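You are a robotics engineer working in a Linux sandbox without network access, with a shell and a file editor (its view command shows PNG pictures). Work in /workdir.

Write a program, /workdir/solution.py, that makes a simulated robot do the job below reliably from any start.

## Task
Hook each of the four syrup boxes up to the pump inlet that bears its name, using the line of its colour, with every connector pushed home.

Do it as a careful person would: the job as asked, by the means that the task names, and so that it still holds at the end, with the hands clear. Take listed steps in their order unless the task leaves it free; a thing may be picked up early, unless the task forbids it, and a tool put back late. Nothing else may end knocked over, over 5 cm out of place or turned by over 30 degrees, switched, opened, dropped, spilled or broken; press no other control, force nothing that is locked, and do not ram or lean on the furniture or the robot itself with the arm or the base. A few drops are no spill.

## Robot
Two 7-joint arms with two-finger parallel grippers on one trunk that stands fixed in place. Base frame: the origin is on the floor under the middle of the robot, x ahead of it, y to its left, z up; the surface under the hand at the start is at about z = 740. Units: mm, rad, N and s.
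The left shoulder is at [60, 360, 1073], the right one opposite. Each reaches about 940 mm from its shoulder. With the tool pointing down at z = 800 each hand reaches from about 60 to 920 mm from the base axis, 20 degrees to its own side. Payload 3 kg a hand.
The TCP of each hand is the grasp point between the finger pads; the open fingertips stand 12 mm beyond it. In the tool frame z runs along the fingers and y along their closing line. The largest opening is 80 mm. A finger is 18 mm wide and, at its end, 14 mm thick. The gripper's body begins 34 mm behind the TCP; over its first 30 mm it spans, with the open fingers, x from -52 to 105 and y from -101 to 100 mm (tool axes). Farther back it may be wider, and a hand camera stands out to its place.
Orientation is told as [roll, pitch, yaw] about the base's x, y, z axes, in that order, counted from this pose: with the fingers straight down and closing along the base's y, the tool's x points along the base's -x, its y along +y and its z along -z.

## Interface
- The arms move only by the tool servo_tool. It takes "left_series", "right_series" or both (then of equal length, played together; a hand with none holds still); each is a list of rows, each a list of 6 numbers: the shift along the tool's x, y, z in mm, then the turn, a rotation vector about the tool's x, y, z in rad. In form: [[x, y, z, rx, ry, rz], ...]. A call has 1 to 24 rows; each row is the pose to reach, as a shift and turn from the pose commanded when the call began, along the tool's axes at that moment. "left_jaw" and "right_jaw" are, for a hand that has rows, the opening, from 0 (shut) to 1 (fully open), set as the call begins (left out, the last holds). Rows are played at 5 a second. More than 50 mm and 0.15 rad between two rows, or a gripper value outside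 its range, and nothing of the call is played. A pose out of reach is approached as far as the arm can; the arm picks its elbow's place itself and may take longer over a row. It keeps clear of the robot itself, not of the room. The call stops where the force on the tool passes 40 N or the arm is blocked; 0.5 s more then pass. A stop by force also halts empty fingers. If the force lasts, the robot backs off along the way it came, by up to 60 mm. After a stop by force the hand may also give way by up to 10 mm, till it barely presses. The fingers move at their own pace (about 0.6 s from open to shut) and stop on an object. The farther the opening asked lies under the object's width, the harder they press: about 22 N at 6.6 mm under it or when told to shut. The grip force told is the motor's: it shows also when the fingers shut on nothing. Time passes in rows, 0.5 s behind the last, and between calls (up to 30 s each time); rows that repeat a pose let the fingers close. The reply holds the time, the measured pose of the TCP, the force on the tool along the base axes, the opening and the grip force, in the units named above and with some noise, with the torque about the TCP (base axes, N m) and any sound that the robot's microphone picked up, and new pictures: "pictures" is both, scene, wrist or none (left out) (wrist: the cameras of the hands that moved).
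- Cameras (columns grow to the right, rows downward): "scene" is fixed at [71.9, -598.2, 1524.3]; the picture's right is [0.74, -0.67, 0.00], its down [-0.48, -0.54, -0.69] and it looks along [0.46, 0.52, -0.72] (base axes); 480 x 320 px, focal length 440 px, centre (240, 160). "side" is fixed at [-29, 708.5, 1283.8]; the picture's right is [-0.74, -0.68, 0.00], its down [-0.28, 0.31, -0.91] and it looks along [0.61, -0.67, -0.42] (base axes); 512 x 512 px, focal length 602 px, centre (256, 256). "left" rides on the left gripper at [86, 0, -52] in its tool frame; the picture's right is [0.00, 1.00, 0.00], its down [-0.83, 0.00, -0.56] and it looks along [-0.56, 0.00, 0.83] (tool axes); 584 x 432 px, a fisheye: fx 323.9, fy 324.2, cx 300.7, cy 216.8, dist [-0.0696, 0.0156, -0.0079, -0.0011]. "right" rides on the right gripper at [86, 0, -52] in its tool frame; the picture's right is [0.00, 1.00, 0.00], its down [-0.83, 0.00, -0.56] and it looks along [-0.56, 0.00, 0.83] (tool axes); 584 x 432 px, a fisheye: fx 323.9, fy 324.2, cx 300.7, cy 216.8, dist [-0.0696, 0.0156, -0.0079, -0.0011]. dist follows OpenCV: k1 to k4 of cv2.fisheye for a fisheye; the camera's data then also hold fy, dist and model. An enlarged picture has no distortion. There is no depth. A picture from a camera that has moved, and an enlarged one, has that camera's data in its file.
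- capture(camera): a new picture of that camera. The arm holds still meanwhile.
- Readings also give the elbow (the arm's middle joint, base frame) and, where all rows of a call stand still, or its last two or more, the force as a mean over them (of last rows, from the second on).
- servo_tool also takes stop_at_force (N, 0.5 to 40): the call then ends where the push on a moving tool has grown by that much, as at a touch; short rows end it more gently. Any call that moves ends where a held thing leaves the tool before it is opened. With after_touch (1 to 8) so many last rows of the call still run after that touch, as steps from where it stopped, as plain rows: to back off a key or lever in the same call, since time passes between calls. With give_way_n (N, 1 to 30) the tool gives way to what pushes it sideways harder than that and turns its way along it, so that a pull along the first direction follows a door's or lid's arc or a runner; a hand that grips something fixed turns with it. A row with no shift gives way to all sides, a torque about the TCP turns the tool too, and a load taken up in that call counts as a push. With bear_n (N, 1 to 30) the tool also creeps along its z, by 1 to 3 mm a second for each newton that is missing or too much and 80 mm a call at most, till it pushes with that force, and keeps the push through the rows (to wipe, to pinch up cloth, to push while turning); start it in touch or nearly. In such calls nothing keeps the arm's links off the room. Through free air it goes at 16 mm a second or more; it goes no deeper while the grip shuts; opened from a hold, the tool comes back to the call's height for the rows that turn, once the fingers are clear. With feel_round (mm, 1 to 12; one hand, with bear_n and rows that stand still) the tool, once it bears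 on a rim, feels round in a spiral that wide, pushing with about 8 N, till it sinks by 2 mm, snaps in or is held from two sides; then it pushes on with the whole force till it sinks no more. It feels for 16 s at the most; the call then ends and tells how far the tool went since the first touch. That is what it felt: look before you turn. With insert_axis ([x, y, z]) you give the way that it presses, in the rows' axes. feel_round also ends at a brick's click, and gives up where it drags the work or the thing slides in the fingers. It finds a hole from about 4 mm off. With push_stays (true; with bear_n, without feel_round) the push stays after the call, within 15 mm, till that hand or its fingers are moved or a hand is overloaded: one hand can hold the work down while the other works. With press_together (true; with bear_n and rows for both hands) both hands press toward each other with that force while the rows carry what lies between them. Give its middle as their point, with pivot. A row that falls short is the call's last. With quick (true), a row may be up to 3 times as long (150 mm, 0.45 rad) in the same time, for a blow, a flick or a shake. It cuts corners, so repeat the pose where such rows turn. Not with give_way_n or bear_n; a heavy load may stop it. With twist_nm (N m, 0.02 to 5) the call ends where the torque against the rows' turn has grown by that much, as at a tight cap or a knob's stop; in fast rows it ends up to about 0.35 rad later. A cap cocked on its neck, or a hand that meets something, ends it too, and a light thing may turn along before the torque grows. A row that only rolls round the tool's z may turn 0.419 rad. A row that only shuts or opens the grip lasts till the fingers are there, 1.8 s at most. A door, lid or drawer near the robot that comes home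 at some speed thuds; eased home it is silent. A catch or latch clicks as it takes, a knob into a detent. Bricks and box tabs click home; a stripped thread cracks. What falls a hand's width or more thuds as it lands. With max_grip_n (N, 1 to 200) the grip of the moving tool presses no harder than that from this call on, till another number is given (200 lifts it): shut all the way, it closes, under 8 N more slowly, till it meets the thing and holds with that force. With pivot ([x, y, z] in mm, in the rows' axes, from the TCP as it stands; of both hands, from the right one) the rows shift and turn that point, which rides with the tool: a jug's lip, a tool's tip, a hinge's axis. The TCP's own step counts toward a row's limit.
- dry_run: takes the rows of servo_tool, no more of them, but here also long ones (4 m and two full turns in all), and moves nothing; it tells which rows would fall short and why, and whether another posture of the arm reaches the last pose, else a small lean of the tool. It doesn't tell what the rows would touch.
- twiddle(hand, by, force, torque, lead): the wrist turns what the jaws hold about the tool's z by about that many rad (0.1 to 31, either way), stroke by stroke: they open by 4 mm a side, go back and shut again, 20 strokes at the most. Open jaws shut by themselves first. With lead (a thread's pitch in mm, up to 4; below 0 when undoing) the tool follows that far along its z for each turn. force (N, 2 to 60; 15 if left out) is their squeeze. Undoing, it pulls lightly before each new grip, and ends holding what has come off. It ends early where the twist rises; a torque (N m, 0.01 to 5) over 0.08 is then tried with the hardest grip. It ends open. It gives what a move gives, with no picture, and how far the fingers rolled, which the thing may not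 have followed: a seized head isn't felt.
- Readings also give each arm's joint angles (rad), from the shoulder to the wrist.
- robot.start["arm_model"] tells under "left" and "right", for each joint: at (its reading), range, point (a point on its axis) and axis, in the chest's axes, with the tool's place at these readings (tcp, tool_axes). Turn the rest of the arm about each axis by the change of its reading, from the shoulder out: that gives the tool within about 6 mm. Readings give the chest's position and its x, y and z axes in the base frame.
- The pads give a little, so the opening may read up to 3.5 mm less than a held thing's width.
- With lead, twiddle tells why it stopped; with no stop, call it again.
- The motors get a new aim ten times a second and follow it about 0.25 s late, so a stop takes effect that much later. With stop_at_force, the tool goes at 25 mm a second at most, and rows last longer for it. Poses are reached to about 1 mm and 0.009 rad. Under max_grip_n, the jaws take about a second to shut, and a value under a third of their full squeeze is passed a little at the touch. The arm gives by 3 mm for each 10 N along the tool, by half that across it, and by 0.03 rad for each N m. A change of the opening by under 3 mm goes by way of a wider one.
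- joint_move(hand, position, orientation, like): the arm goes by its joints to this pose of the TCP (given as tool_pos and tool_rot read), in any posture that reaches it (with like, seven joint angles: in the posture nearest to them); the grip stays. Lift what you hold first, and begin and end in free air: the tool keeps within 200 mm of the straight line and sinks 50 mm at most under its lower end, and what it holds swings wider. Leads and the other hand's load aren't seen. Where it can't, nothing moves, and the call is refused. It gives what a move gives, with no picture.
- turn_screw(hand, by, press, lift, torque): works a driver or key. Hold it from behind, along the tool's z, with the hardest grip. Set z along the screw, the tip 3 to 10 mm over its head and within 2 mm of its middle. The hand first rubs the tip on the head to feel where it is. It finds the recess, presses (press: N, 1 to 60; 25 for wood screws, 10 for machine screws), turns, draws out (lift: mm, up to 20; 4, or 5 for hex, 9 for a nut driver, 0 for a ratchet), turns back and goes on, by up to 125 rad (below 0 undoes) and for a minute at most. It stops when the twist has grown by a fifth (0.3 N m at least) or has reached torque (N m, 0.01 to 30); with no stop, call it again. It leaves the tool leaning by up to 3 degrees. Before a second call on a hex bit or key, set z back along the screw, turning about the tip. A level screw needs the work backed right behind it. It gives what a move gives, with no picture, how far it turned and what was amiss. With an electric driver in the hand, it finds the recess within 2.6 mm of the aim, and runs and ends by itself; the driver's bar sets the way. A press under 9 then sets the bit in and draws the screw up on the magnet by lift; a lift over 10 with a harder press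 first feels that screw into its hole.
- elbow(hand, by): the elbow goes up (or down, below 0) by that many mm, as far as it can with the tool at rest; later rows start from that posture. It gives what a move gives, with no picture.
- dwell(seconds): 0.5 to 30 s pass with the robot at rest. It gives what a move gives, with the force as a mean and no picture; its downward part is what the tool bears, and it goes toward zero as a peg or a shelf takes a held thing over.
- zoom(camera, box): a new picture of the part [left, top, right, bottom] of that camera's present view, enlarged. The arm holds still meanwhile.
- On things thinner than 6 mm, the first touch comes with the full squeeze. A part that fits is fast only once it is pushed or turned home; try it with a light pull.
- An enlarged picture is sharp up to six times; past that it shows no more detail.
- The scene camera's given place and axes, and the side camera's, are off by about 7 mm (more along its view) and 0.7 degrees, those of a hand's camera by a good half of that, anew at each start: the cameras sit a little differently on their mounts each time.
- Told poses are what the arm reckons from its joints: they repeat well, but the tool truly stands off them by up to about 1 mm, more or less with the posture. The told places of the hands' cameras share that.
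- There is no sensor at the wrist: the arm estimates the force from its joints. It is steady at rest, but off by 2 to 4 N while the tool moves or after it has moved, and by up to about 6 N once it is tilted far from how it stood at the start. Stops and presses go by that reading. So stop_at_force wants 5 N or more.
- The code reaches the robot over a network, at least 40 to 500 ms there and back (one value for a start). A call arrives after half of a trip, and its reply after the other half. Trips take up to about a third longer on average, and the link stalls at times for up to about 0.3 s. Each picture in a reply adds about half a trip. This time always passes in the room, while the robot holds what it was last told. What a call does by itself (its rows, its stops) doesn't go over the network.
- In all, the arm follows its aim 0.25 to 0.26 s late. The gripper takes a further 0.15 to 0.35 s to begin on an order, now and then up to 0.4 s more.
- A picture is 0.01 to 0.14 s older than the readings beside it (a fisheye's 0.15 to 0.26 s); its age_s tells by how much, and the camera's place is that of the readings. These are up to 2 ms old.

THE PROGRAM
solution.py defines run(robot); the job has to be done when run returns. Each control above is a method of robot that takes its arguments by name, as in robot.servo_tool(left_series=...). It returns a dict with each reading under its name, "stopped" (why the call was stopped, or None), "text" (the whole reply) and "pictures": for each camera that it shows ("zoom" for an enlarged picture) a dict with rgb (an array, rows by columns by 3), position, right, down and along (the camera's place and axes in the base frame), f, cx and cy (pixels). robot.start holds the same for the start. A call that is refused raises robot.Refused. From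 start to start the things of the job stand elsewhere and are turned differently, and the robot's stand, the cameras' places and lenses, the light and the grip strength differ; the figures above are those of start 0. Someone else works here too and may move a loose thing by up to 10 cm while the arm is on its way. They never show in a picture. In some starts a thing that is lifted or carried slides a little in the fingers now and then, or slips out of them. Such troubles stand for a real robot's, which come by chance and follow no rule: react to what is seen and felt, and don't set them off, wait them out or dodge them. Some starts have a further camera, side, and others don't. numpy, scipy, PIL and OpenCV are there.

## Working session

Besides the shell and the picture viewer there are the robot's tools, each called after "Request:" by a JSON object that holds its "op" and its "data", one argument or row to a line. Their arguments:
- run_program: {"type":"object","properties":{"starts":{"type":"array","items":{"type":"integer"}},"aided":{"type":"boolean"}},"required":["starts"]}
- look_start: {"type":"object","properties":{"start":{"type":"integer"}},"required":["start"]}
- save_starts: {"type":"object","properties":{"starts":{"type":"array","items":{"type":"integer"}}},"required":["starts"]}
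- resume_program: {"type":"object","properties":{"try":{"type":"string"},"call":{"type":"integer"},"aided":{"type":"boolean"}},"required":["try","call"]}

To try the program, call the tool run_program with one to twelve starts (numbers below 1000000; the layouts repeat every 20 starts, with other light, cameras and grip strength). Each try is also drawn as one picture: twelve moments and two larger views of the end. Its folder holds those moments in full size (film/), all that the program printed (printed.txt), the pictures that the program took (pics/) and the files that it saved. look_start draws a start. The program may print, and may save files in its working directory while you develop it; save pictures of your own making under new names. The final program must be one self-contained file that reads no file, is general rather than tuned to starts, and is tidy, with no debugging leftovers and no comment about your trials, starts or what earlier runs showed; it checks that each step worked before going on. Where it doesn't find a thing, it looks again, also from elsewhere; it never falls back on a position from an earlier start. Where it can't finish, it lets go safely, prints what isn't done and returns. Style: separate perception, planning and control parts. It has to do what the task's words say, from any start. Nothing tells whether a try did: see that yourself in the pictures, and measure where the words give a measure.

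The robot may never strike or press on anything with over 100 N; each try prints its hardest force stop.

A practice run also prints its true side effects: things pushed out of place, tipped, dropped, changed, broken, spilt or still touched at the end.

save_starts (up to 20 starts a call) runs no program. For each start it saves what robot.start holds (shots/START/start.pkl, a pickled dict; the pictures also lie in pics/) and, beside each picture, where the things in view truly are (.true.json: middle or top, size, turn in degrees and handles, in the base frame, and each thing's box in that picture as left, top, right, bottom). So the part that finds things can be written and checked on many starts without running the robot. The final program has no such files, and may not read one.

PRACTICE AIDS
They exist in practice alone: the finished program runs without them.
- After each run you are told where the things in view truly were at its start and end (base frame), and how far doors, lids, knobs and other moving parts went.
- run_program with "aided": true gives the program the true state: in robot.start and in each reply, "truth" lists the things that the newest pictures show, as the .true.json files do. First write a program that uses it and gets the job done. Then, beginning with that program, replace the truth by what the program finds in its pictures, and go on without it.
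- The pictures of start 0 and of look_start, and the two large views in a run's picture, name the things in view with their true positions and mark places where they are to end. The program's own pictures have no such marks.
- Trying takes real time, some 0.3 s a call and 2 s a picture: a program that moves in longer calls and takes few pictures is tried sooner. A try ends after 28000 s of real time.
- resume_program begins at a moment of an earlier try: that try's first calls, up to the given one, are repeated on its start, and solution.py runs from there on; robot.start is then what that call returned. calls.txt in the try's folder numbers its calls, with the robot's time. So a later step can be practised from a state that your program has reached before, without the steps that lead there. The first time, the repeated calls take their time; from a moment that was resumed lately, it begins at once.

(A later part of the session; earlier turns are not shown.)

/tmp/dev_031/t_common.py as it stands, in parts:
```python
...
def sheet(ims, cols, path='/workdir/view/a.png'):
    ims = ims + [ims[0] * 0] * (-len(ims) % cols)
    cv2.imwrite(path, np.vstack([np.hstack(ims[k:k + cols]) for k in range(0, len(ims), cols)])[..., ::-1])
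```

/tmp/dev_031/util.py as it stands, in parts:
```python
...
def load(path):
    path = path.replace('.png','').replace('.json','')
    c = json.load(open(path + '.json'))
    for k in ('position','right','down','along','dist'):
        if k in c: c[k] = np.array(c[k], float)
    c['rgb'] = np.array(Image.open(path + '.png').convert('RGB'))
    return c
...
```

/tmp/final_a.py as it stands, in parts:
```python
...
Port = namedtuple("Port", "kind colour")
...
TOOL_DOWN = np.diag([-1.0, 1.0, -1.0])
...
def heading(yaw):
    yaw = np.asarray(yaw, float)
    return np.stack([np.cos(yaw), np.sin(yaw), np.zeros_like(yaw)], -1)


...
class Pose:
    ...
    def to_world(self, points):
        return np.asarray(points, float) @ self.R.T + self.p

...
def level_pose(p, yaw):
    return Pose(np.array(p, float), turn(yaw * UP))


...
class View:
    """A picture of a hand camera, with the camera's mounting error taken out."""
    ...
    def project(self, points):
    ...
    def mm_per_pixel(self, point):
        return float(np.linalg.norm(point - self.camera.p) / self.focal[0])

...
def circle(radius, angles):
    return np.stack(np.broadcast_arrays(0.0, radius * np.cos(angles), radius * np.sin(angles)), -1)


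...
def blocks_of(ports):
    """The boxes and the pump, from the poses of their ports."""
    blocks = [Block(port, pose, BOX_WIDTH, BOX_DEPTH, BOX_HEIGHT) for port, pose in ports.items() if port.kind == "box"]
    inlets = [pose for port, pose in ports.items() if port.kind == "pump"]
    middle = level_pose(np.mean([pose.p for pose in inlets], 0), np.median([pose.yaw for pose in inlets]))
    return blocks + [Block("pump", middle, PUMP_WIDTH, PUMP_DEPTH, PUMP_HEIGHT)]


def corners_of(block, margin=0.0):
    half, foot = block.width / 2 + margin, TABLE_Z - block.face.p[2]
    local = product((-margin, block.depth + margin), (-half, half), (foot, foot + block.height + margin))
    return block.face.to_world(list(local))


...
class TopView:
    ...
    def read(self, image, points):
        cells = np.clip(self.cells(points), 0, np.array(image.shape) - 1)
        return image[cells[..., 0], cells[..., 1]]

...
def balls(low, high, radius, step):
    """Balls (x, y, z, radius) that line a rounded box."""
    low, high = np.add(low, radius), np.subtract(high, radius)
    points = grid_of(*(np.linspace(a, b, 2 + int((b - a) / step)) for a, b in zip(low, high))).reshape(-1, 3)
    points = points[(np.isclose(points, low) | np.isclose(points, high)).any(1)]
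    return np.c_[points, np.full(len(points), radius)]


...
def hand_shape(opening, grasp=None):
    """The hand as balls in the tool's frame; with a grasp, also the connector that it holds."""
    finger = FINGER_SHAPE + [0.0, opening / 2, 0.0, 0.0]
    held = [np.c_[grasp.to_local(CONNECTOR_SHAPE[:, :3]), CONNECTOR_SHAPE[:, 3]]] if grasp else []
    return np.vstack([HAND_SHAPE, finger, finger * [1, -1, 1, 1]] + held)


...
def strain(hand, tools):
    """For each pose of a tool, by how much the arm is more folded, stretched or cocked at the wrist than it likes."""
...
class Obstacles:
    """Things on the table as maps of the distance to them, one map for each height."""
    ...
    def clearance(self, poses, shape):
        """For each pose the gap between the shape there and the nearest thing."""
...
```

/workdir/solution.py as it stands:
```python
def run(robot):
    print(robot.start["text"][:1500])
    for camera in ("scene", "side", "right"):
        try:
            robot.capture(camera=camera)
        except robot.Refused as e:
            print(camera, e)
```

```bash
cd /workdir; cp /tmp/final_a.py solution.py; cd runs/033_start172; python3 - <<'EOF'
import glob,json,numpy as np
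calls=[l.split() for l in open('calls.txt')]
pics=iter(sorted(f for f in glob.glob('pics/*.json') if '000_' not in f))
line='';t0=0
for n,t,_,k in calls:
    n=int(n); dt=float(t)-t0; t0=float(t)
    if k in('capture','zoom'):
        f=next(pics); d=json.load(open(f))
        s=('\n%d t%.0f '%(n,t0) if 'left' in f else '') if k=='capture' else 'Z%s%s '%(f[5:8],str(np.round(d['position']).astype(int).tolist()).replace(' ',''))
    else: s={'servo_tool':'%.1f '%dt,'dry_run':'d ','joint_move':'J '}[k]
    if n<503: line+=s
print(line)
EOF
```

```text
J 2.2 J 1.4 2.0 
6 t9 2.9 
8 t12 2.9 
10 t15 2.9 
12 t18 d 2.5 J 1.4 8.7 2.9 2.9 2.9 d 2.5 J 1.3 J 1.4 J 1.4 
33 t60 J 1.4 d 4.0 Z049[407,154,1060] d 2.0 7.1 Z054[397,27,850] 2.6 0.9 0.8 0.7 1.5 1.6 1.8 1.3 d 14.7 Z068[353,-96,878] 3.4 0.9 3.2 2.9 4.0 2.4 1.0 3.0 1.4 2.0 d 7.1 d 3.0 J 1.4 J 1.4 
73 t148 J 1.4 d 4.0 Z099[306,-296,1060] d 3.6 7.2 Z104[317,-209,851] 2.9 1.0 1.4 0.8 1.6 1.8 1.4 d 18.0 Z116[354,-36,878] 3.3 1.0 0.7 12.5 1.6 0.8 3.6 1.6 2.0 d 7.0 d 3.0 J 1.9 J 1.4 
111 t242 d 2.6 Z141[237,154,1060] d 2.8 7.2 Z145[247,27,851] 2.8 0.9 0.8 1.5 1.4 1.8 1.5 d 15.1 Z157[352,23,877] 3.3 0.9 3.5 3.1 2.1 0.8 2.5 1.6 2.0 d 6.9 d 3.0 J 1.4 
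145 t317 J 1.4 d 3.8 Z181[414,-240,1059] d 1.8 6.7 Z186[355,-313,867] 3.3 1.1 1.8 2.1 d 7.3 2.0 1.4 d 9.2 d 2.9 J 1.4 J 1.4 
172 t374 J 1.4 d 3.8 Z211[364,-256,1060] d 4.8 7.1 Z216[426,-144,851] 2.8 1.0 0.8 0.8 1.5 1.5 1.8 1.6 d 8.8 1.8 Z229[354,-157,878] 3.4 0.9 0.8 13.2 1.6 0.9 3.2 2.0 2.0 d 7.0 d 3.0 J 1.9 J 1.4 
212 t463 J 2.1 d 4.6 Z255[354,266,1060] d 4.3 7.2 Z259[425,189,843] 2.8 1.0 1.5 1.6 1.8 1.6 d 10.6 1.7 Z270[342,136,872] 3.4 0.9 3.3 3.5 2.3 0.7 3.1 1.6 2.0 d 7.0 d 2.9 J 1.9 J 1.4 
250 t548 J 2.1 d 4.6 Z296[314,196,1060] d 2.0 7.2 Z300[287,116,849] 2.9 0.9 1.5 1.4 1.8 1.6 d 10.1 Z310[339,204,878] 3.4 0.9 12.6 1.6 1.0 3.3 1.6 2.0 d 7.0 d 2.9 J 1.9 J 1.3 
286 t634 d 2.0 Z332[287,-417,1060] d 1.2 6.8 Z337[247,-419,934] 3.0 1.1 1.7 1.8 d 3.9 1.8 1.6 d 9.2 d 2.9 J 1.4 
309 t677 d 2.0 Z357[319,-417,1061] d 1.0 6.7 Z361[263,-428,926] 3.1 1.0 1.8 2.1 d 4.0 1.7 1.6 d 9.1 d 3.0 J 1.4 
332 t719 d 2.0 Z381[304,-385,1061] d 0.9 6.7 Z385[247,-397,927] 3.1 1.0 1.8 1.6 d 7.9 4.2 1.6 d 9.1 d 3.0 J 1.4 
355 t768 J 1.4 d 3.8 Z407[378,-250,1060] d 2.5 7.1 Z411[297,-211,850] 2.8 1.0 1.5 0.8 0.8 1.4 1.8 1.5 d 8.2 Z423[339,-243,877] 3.4 0.9 3.1 3.2 2.0 1.0 3.0 1.6 2.0 d 7.0 d 2.9 J 1.9 J 1.4 
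394 t845 d 2.4 Z446[386,-470,1060] d 1.3 6.7 Z450[301,-483,901] 3.2 1.1 1.7 1.6 d 3.5 2.0 1.4 d 9.2 d 3.0 J 1.4 
417 t888 d 2.4 Z470[388,-489,1060] d 1.2 6.7 Z474[302,-504,901] 3.2 1.0 0.8 1.8 1.6 d 4.1 2.4 1.4 d 9.2 d 3.0 J 1.4 
441 t932 d 2.4 Z495[406,-461,1060] d 1.2 6.6 Z499[334,-509,901] 3.3 1.0 1.8 1.6 d 5.1 2.0 1.6 d 9.3 d 3.0 J 1.4 
464 t976 d 3.4 Z519[358,-495,1061] d 2.2 3.7 d 3.6 d 3.0 J 1.3 
478 t998 d 2.2 Z533[359,-494,1060] d 2.0 7.4 Z537[278,-526,900] 3.2 1.0 1.8 1.6 d 6.0 2.0 1.6 d 9.2 d 3.0 J 1.4 
501 t1045 
```

```bash
cd /workdir; sed -n 344,348p runs/033_start172/calls.txt; cat > solution.py <<'EOF'
def run(robot):
    print(robot.start["text"][:1700])
    for camera in ("scene", "side", "right"):
        try:
            robot.capture(camera=camera)
        except robot.Refused as e:
            print(camera, e)
EOF
```

```text
344 739.0 s servo_tool
345 739.5 s dry_run
346 747.4 s servo_tool
347 751.6 s servo_tool
348 753.2 s servo_tool
```

Request:
{"op": "resume_program", "data": {
  "try": "033_start172",
  "call": 346
}}

```text
start 172: the program ran to its end; ended at 748 s after 3 calls; force stops 1, the hardest at 40 N; side effects: syrup orange line b is still touched; picture: runs/035_start172/film.png
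truly, at the start (base frame, mm): orange syrup line middle [265.0, -138.0, 744.0]; orange connector middle [238.0, 155.0, 751.0], turned 5.0 degrees; orange connector middle [288.0, -433.0, 751.0], turned -175.0 degrees; red syrup line middle [329.0, -44.0, 744.0]; red connector middle [332.0, 251.0, 751.0], turned -1.0 degrees; red connector middle [323.0, -339.0, 751.0], turned 179.0 degrees; brown syrup line middle [390.0, -140.0, 745.0]; brown connector middle [407.0, 155.0, 755.0], turned -5.0 degrees; brown connector middle [377.0, -435.0, 751.0], turned 178.0 degrees; green syrup line middle [424.0, -27.0, 744.0]; green connector middle [381.0, 265.0, 751.0], turned 8.0 degrees; green connector middle [462.0, -320.0, 751.0], turned -172.0 degrees; lime syrup box middle [609.0, 154.0, 835.0], turned -86.0 degrees; cola syrup box middle [574.0, 325.0, 835.0], turned -62.0 degrees; orange syrup box middle [603.0, -281.0, 835.0], turned -98.0 degrees; tea syrup box middle [613.0, -434.0, 835.0], turned -88.0 degrees
truly, at the end (base frame, mm): orange syrup line middle [332.0, -87.0, 759.0]; orange connector middle [520.0, 23.0, 790.0], turned -90.0 degrees; orange connector middle [402.0, -291.0, 774.0], turned -139.0 degrees; red syrup line middle [368.0, 89.0, 761.0]; red connector middle [486.0, 278.0, 789.0], turned -62.0 degrees; red connector middle [520.0, -37.0, 790.0], turned -90.0 degrees; brown syrup line middle [357.0, -216.0, 752.0]; brown connector middle [520.0, -97.0, 790.0], turned -90.0 degrees; brown connector middle [385.0, -470.0, 751.0], turned -170.0 degrees; green syrup line middle [377.0, -4.0, 760.0]; green connector middle [509.0, 147.0, 790.0], turned -86.0 degrees; green connector middle [520.0, -157.0, 790.0], turned -89.0 degrees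; orange syrup box middle [603.0, -281.0, 835.0], turned -98.0 degrees; tea syrup box middle [613.0, -434.0, 835.0], turned -88.0 degrees; cola syrup box middle [574.0, 325.0, 835.0], turned -62.0 degrees; lime syrup box middle [609.0, 154.0, 835.0], turned -86.0 degrees
time: 747.4
left_tool_pos: [337.8, 234.7, 1127.0]
left_tool_rot: [0.003, 0.143, -0.002]
left_contact_force: [0.1, 0.1, -0.1]
left_torque: [-0.03, 0.14, 0.11]
left_grip_width: 79.9
left_grasp_force: 0.1
left_joint angles: [0.096, -0.745, 0.234, 2.553, 0.192, 1.463, 0.223]
left_elbow: [-96.1, 356.1, 1360.0]
right_tool_pos: [405.4, -285.7, 792.7]
right_tool_rot: [-0.002, 0.344, 0.717]
right_contact_force: [-1.8, 2.6, 2.7]
right_torque: [-0.37, -0.12, 0.0]
right_grip_width: 31.0
right_grasp_force: 43.7
right_joint angles: [0.106, 0.223, 0.129, 2.641, -0.33, 0.613, -0.18]
right_elbow: [207.8, -334.0, 1362.9]
right joints allow a turn about the tool's z of: [2.443, -4.014]
chest position: [-0.2, 0.1, 1072.9]
chest axes: [[1.0, 0.0, 0.0], [0.0, 1.0, 0.0], [0.0, 0.0, 1.0]]
stops so far: 1, the hardest at 40 N
stopped in row 7 (right hand): the force on the tool passed its limit at 40 N (the readings are from after the stop); the commanded pose is now the measured one
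```

```bash
cd /workdir; cp /tmp/final_a.py solution.py; ls runs/035_start172/pics | tail -8; python3 - <<'EOF'
from PIL import Image
import glob
fs=sorted(glob.glob('/workdir/runs/035_start172/pics/*.png'))[-3:]
ims=[Image.open(f).convert('RGB') for f in fs]; print(fs,[i.size for i in ims])
ims=[i.resize((int(i.width*560/i.height),560)) for i in ims]
W=sum(i.width for i in ims); o=Image.new('RGB',(W,560)); x=0
for i in ims: o.paste(i,(x,0)); x+=i.width
o.save('/workdir/view/a.png')
EOF
cd dev; cat > t75.py <<'EOF'
exec(open('/workdir/dev/t_common.py').read())
tool=Pose(np.array([405.4,-285.7,792.7]),Rotation.from_euler('xyz',[-0.002,0.344,0.717]).as_matrix()@TOOL_DOWN)
def face(x,y,a): a=np.radians(a+90); return level_pose(np.array([x,y,790.])-85*heading(a),a)
ports={Port('box','orange'):face(603,-281,-98),Port('box','brown'):face(613,-434,-88)}
for c,y in zip(('orange','red','brown','green'),(23,-37,-97,-157)): ports[Port('pump',c)]=level_pose([535,y,790],0)
for b in blocks_of(ports): print(b.name, Obstacles([corners_of(b)]).clearance([tool],hand_shape(32.0)))
print(strain('right',[tool]))
EOF
python3 t75.py
```

```text
393_scene.json
393_scene.png
394_side.json
394_side.png
395_right.json
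395_right.png
['/workdir/runs/035_start172/pics/393_scene.png', '/workdir/runs/035_start172/pics/394_side.png', '/workdir/runs/035_start172/pics/395_right.png'] [(480, 320), (512, 512), (584, 432)]
Port(kind='box', colour='orange') [7.68]
Port(kind='box', colour='brown') [48.8]
pump [71.27]
[0.]
```

View /workdir/view/a.png

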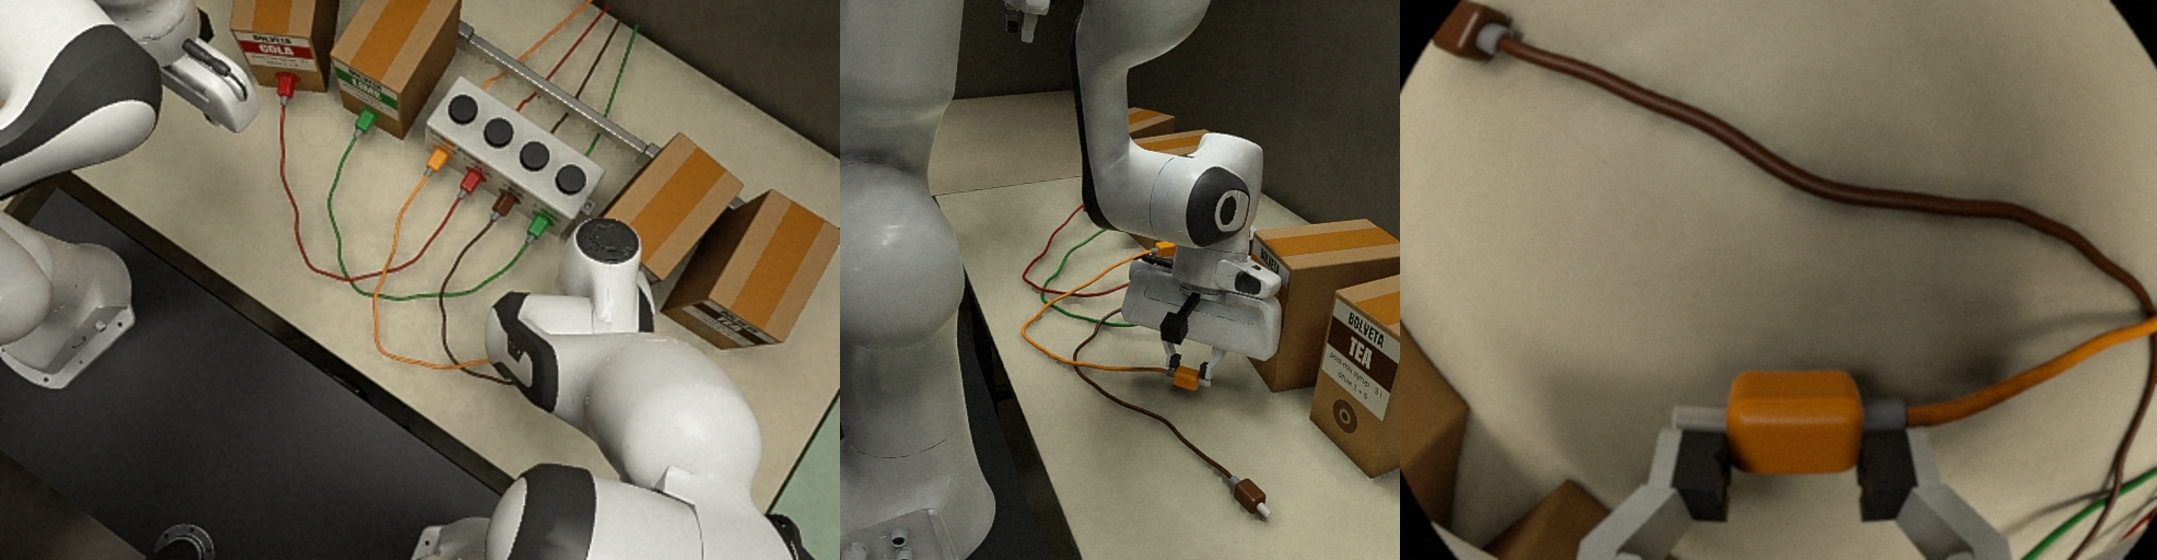

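```bash
cd /workdir/dev; cat > t76.py <<'EOF'
exec(open('/workdir/dev/t_common.py').read())
tool=Pose(np.array([405.4,-285.7,792.7]),Rotation.from_euler('xyz',[-0.002,0.344,0.717]).as_matrix()@TOOL_DOWN)
extra=balls((-20,-100,-162),(20,-40,-120),12,14)
def face(x,y,a): a=np.radians(a+90); return level_pose(np.array([x,y,790.])-85*heading(a),a)
box=Block('o',face(603,-281,-98),BOX_WIDTH,BOX_DEPTH,BOX_HEIGHT)
print('gap of the added part to the box',Obstacles([corners_of(box)]).clearance([tool],extra))
ims=[]
for f,k,half in (('394_side',5,70),('393_scene',7,50)):
    v=View(util.load(f'/workdir/runs/035_start172/pics/{f}.png'),tool); c=v.project(tool.to_world([0,-20,-100])).astype(int)
    im=cv2.resize(np.pad(v.rgb.astype(np.uint8),((100,100),(100,100),(0,0)))[c[1]+100-half:c[1]+100+half,c[0]+100-half:c[0]+100+half],None,fx=k,fy=k,interpolation=cv2.INTER_CUBIC)
    px=lambda P:((v.project(P)-c+half+0.5)*k).astype(int)
    for sh,col in ((HAND_SHAPE[:],(0,120,255)),(extra,(255,0,0))):
        m=np.zeros(im.shape[:2],np.uint8)
        for p,b in zip(px(tool.to_world(sh[:,:3])),sh): cv2.circle(m,tuple(map(int,p)),int(k*b[3]/v.mm_per_pixel(tool.p)),1,-1)
        cv2.drawContours(im,cv2.findContours(m,cv2.RETR_EXTERNAL,cv2.CHAIN_APPROX_NONE)[0],-1,col,1)
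    for p in px(corners_of(box)): cv2.circle(im,tuple(map(int,p)),4,(0,255,0),-1)
    ims.append(im)
sheet(ims,2)
EOF
python3 t76.py
```

```text
gap of the added part to the box [-7.5]
```

View /workdir/view/a.png

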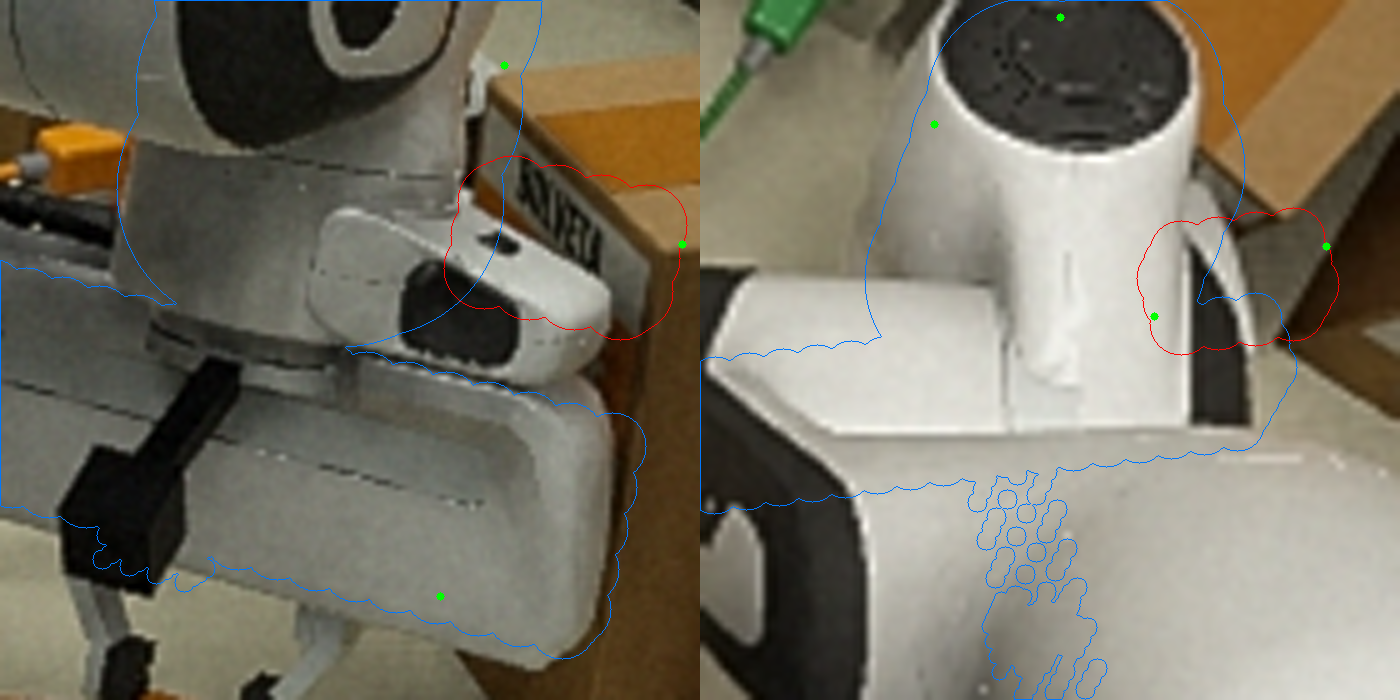

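```bash
cd /workdir; md5sum solution.py /tmp/final_a.py; wc -l solution.py dev/p*; grep -n "HAND_SHAPE" -r dev/p*; cat dev/build.sh
```

```text
6cd486dbaa2ffbd6c2a05952a68035db  solution.py
6cd486dbaa2ffbd6c2a05952a68035db  /tmp/final_a.py
   1849 solution.py
    136 dev/p1_base.py
    106 dev/p2_view.py
    213 dev/p3_rings.py
    240 dev/p4_lines.py
    535 dev/p5_plan.py
    619 dev/p6_control.py
  14717 dev/poses.pkl
      1 dev/pumpx.pkl
  18416 total
dev/p5_plan.py:26:HAND_SHAPE = np.vstack([
dev/p5_plan.py:41:    return np.vstack([HAND_SHAPE, finger, finger * [1, -1, 1, 1]] + held)
dev/p5_plan.py:275:        room = obstacles.clearance(sum(ways, []), HAND_SHAPE).reshape(-1, 2).min(1)
dev/p5_plan.py:301:    hand = np.vstack([np.c_[pose.to_world(HAND_SHAPE[:, :3]), HAND_SHAPE[:, 3]] for pose in entry.poses])
dev/p5_plan.py:311:    return any(later.clearance(entry.poses, HAND_SHAPE).min() < 7.0 for entry in entries_elsewhere)
#!/bin/sh
# build.sh [final]
cd /workdir/dev
if [ "$1" = final ]; then cat p[0-9]*.py > ../solution.py; else cat p[0-9]*.py x_dev.py > ../solution.py; fi
python3 -c "import ast;ast.parse(open('../solution.py').read())"
```

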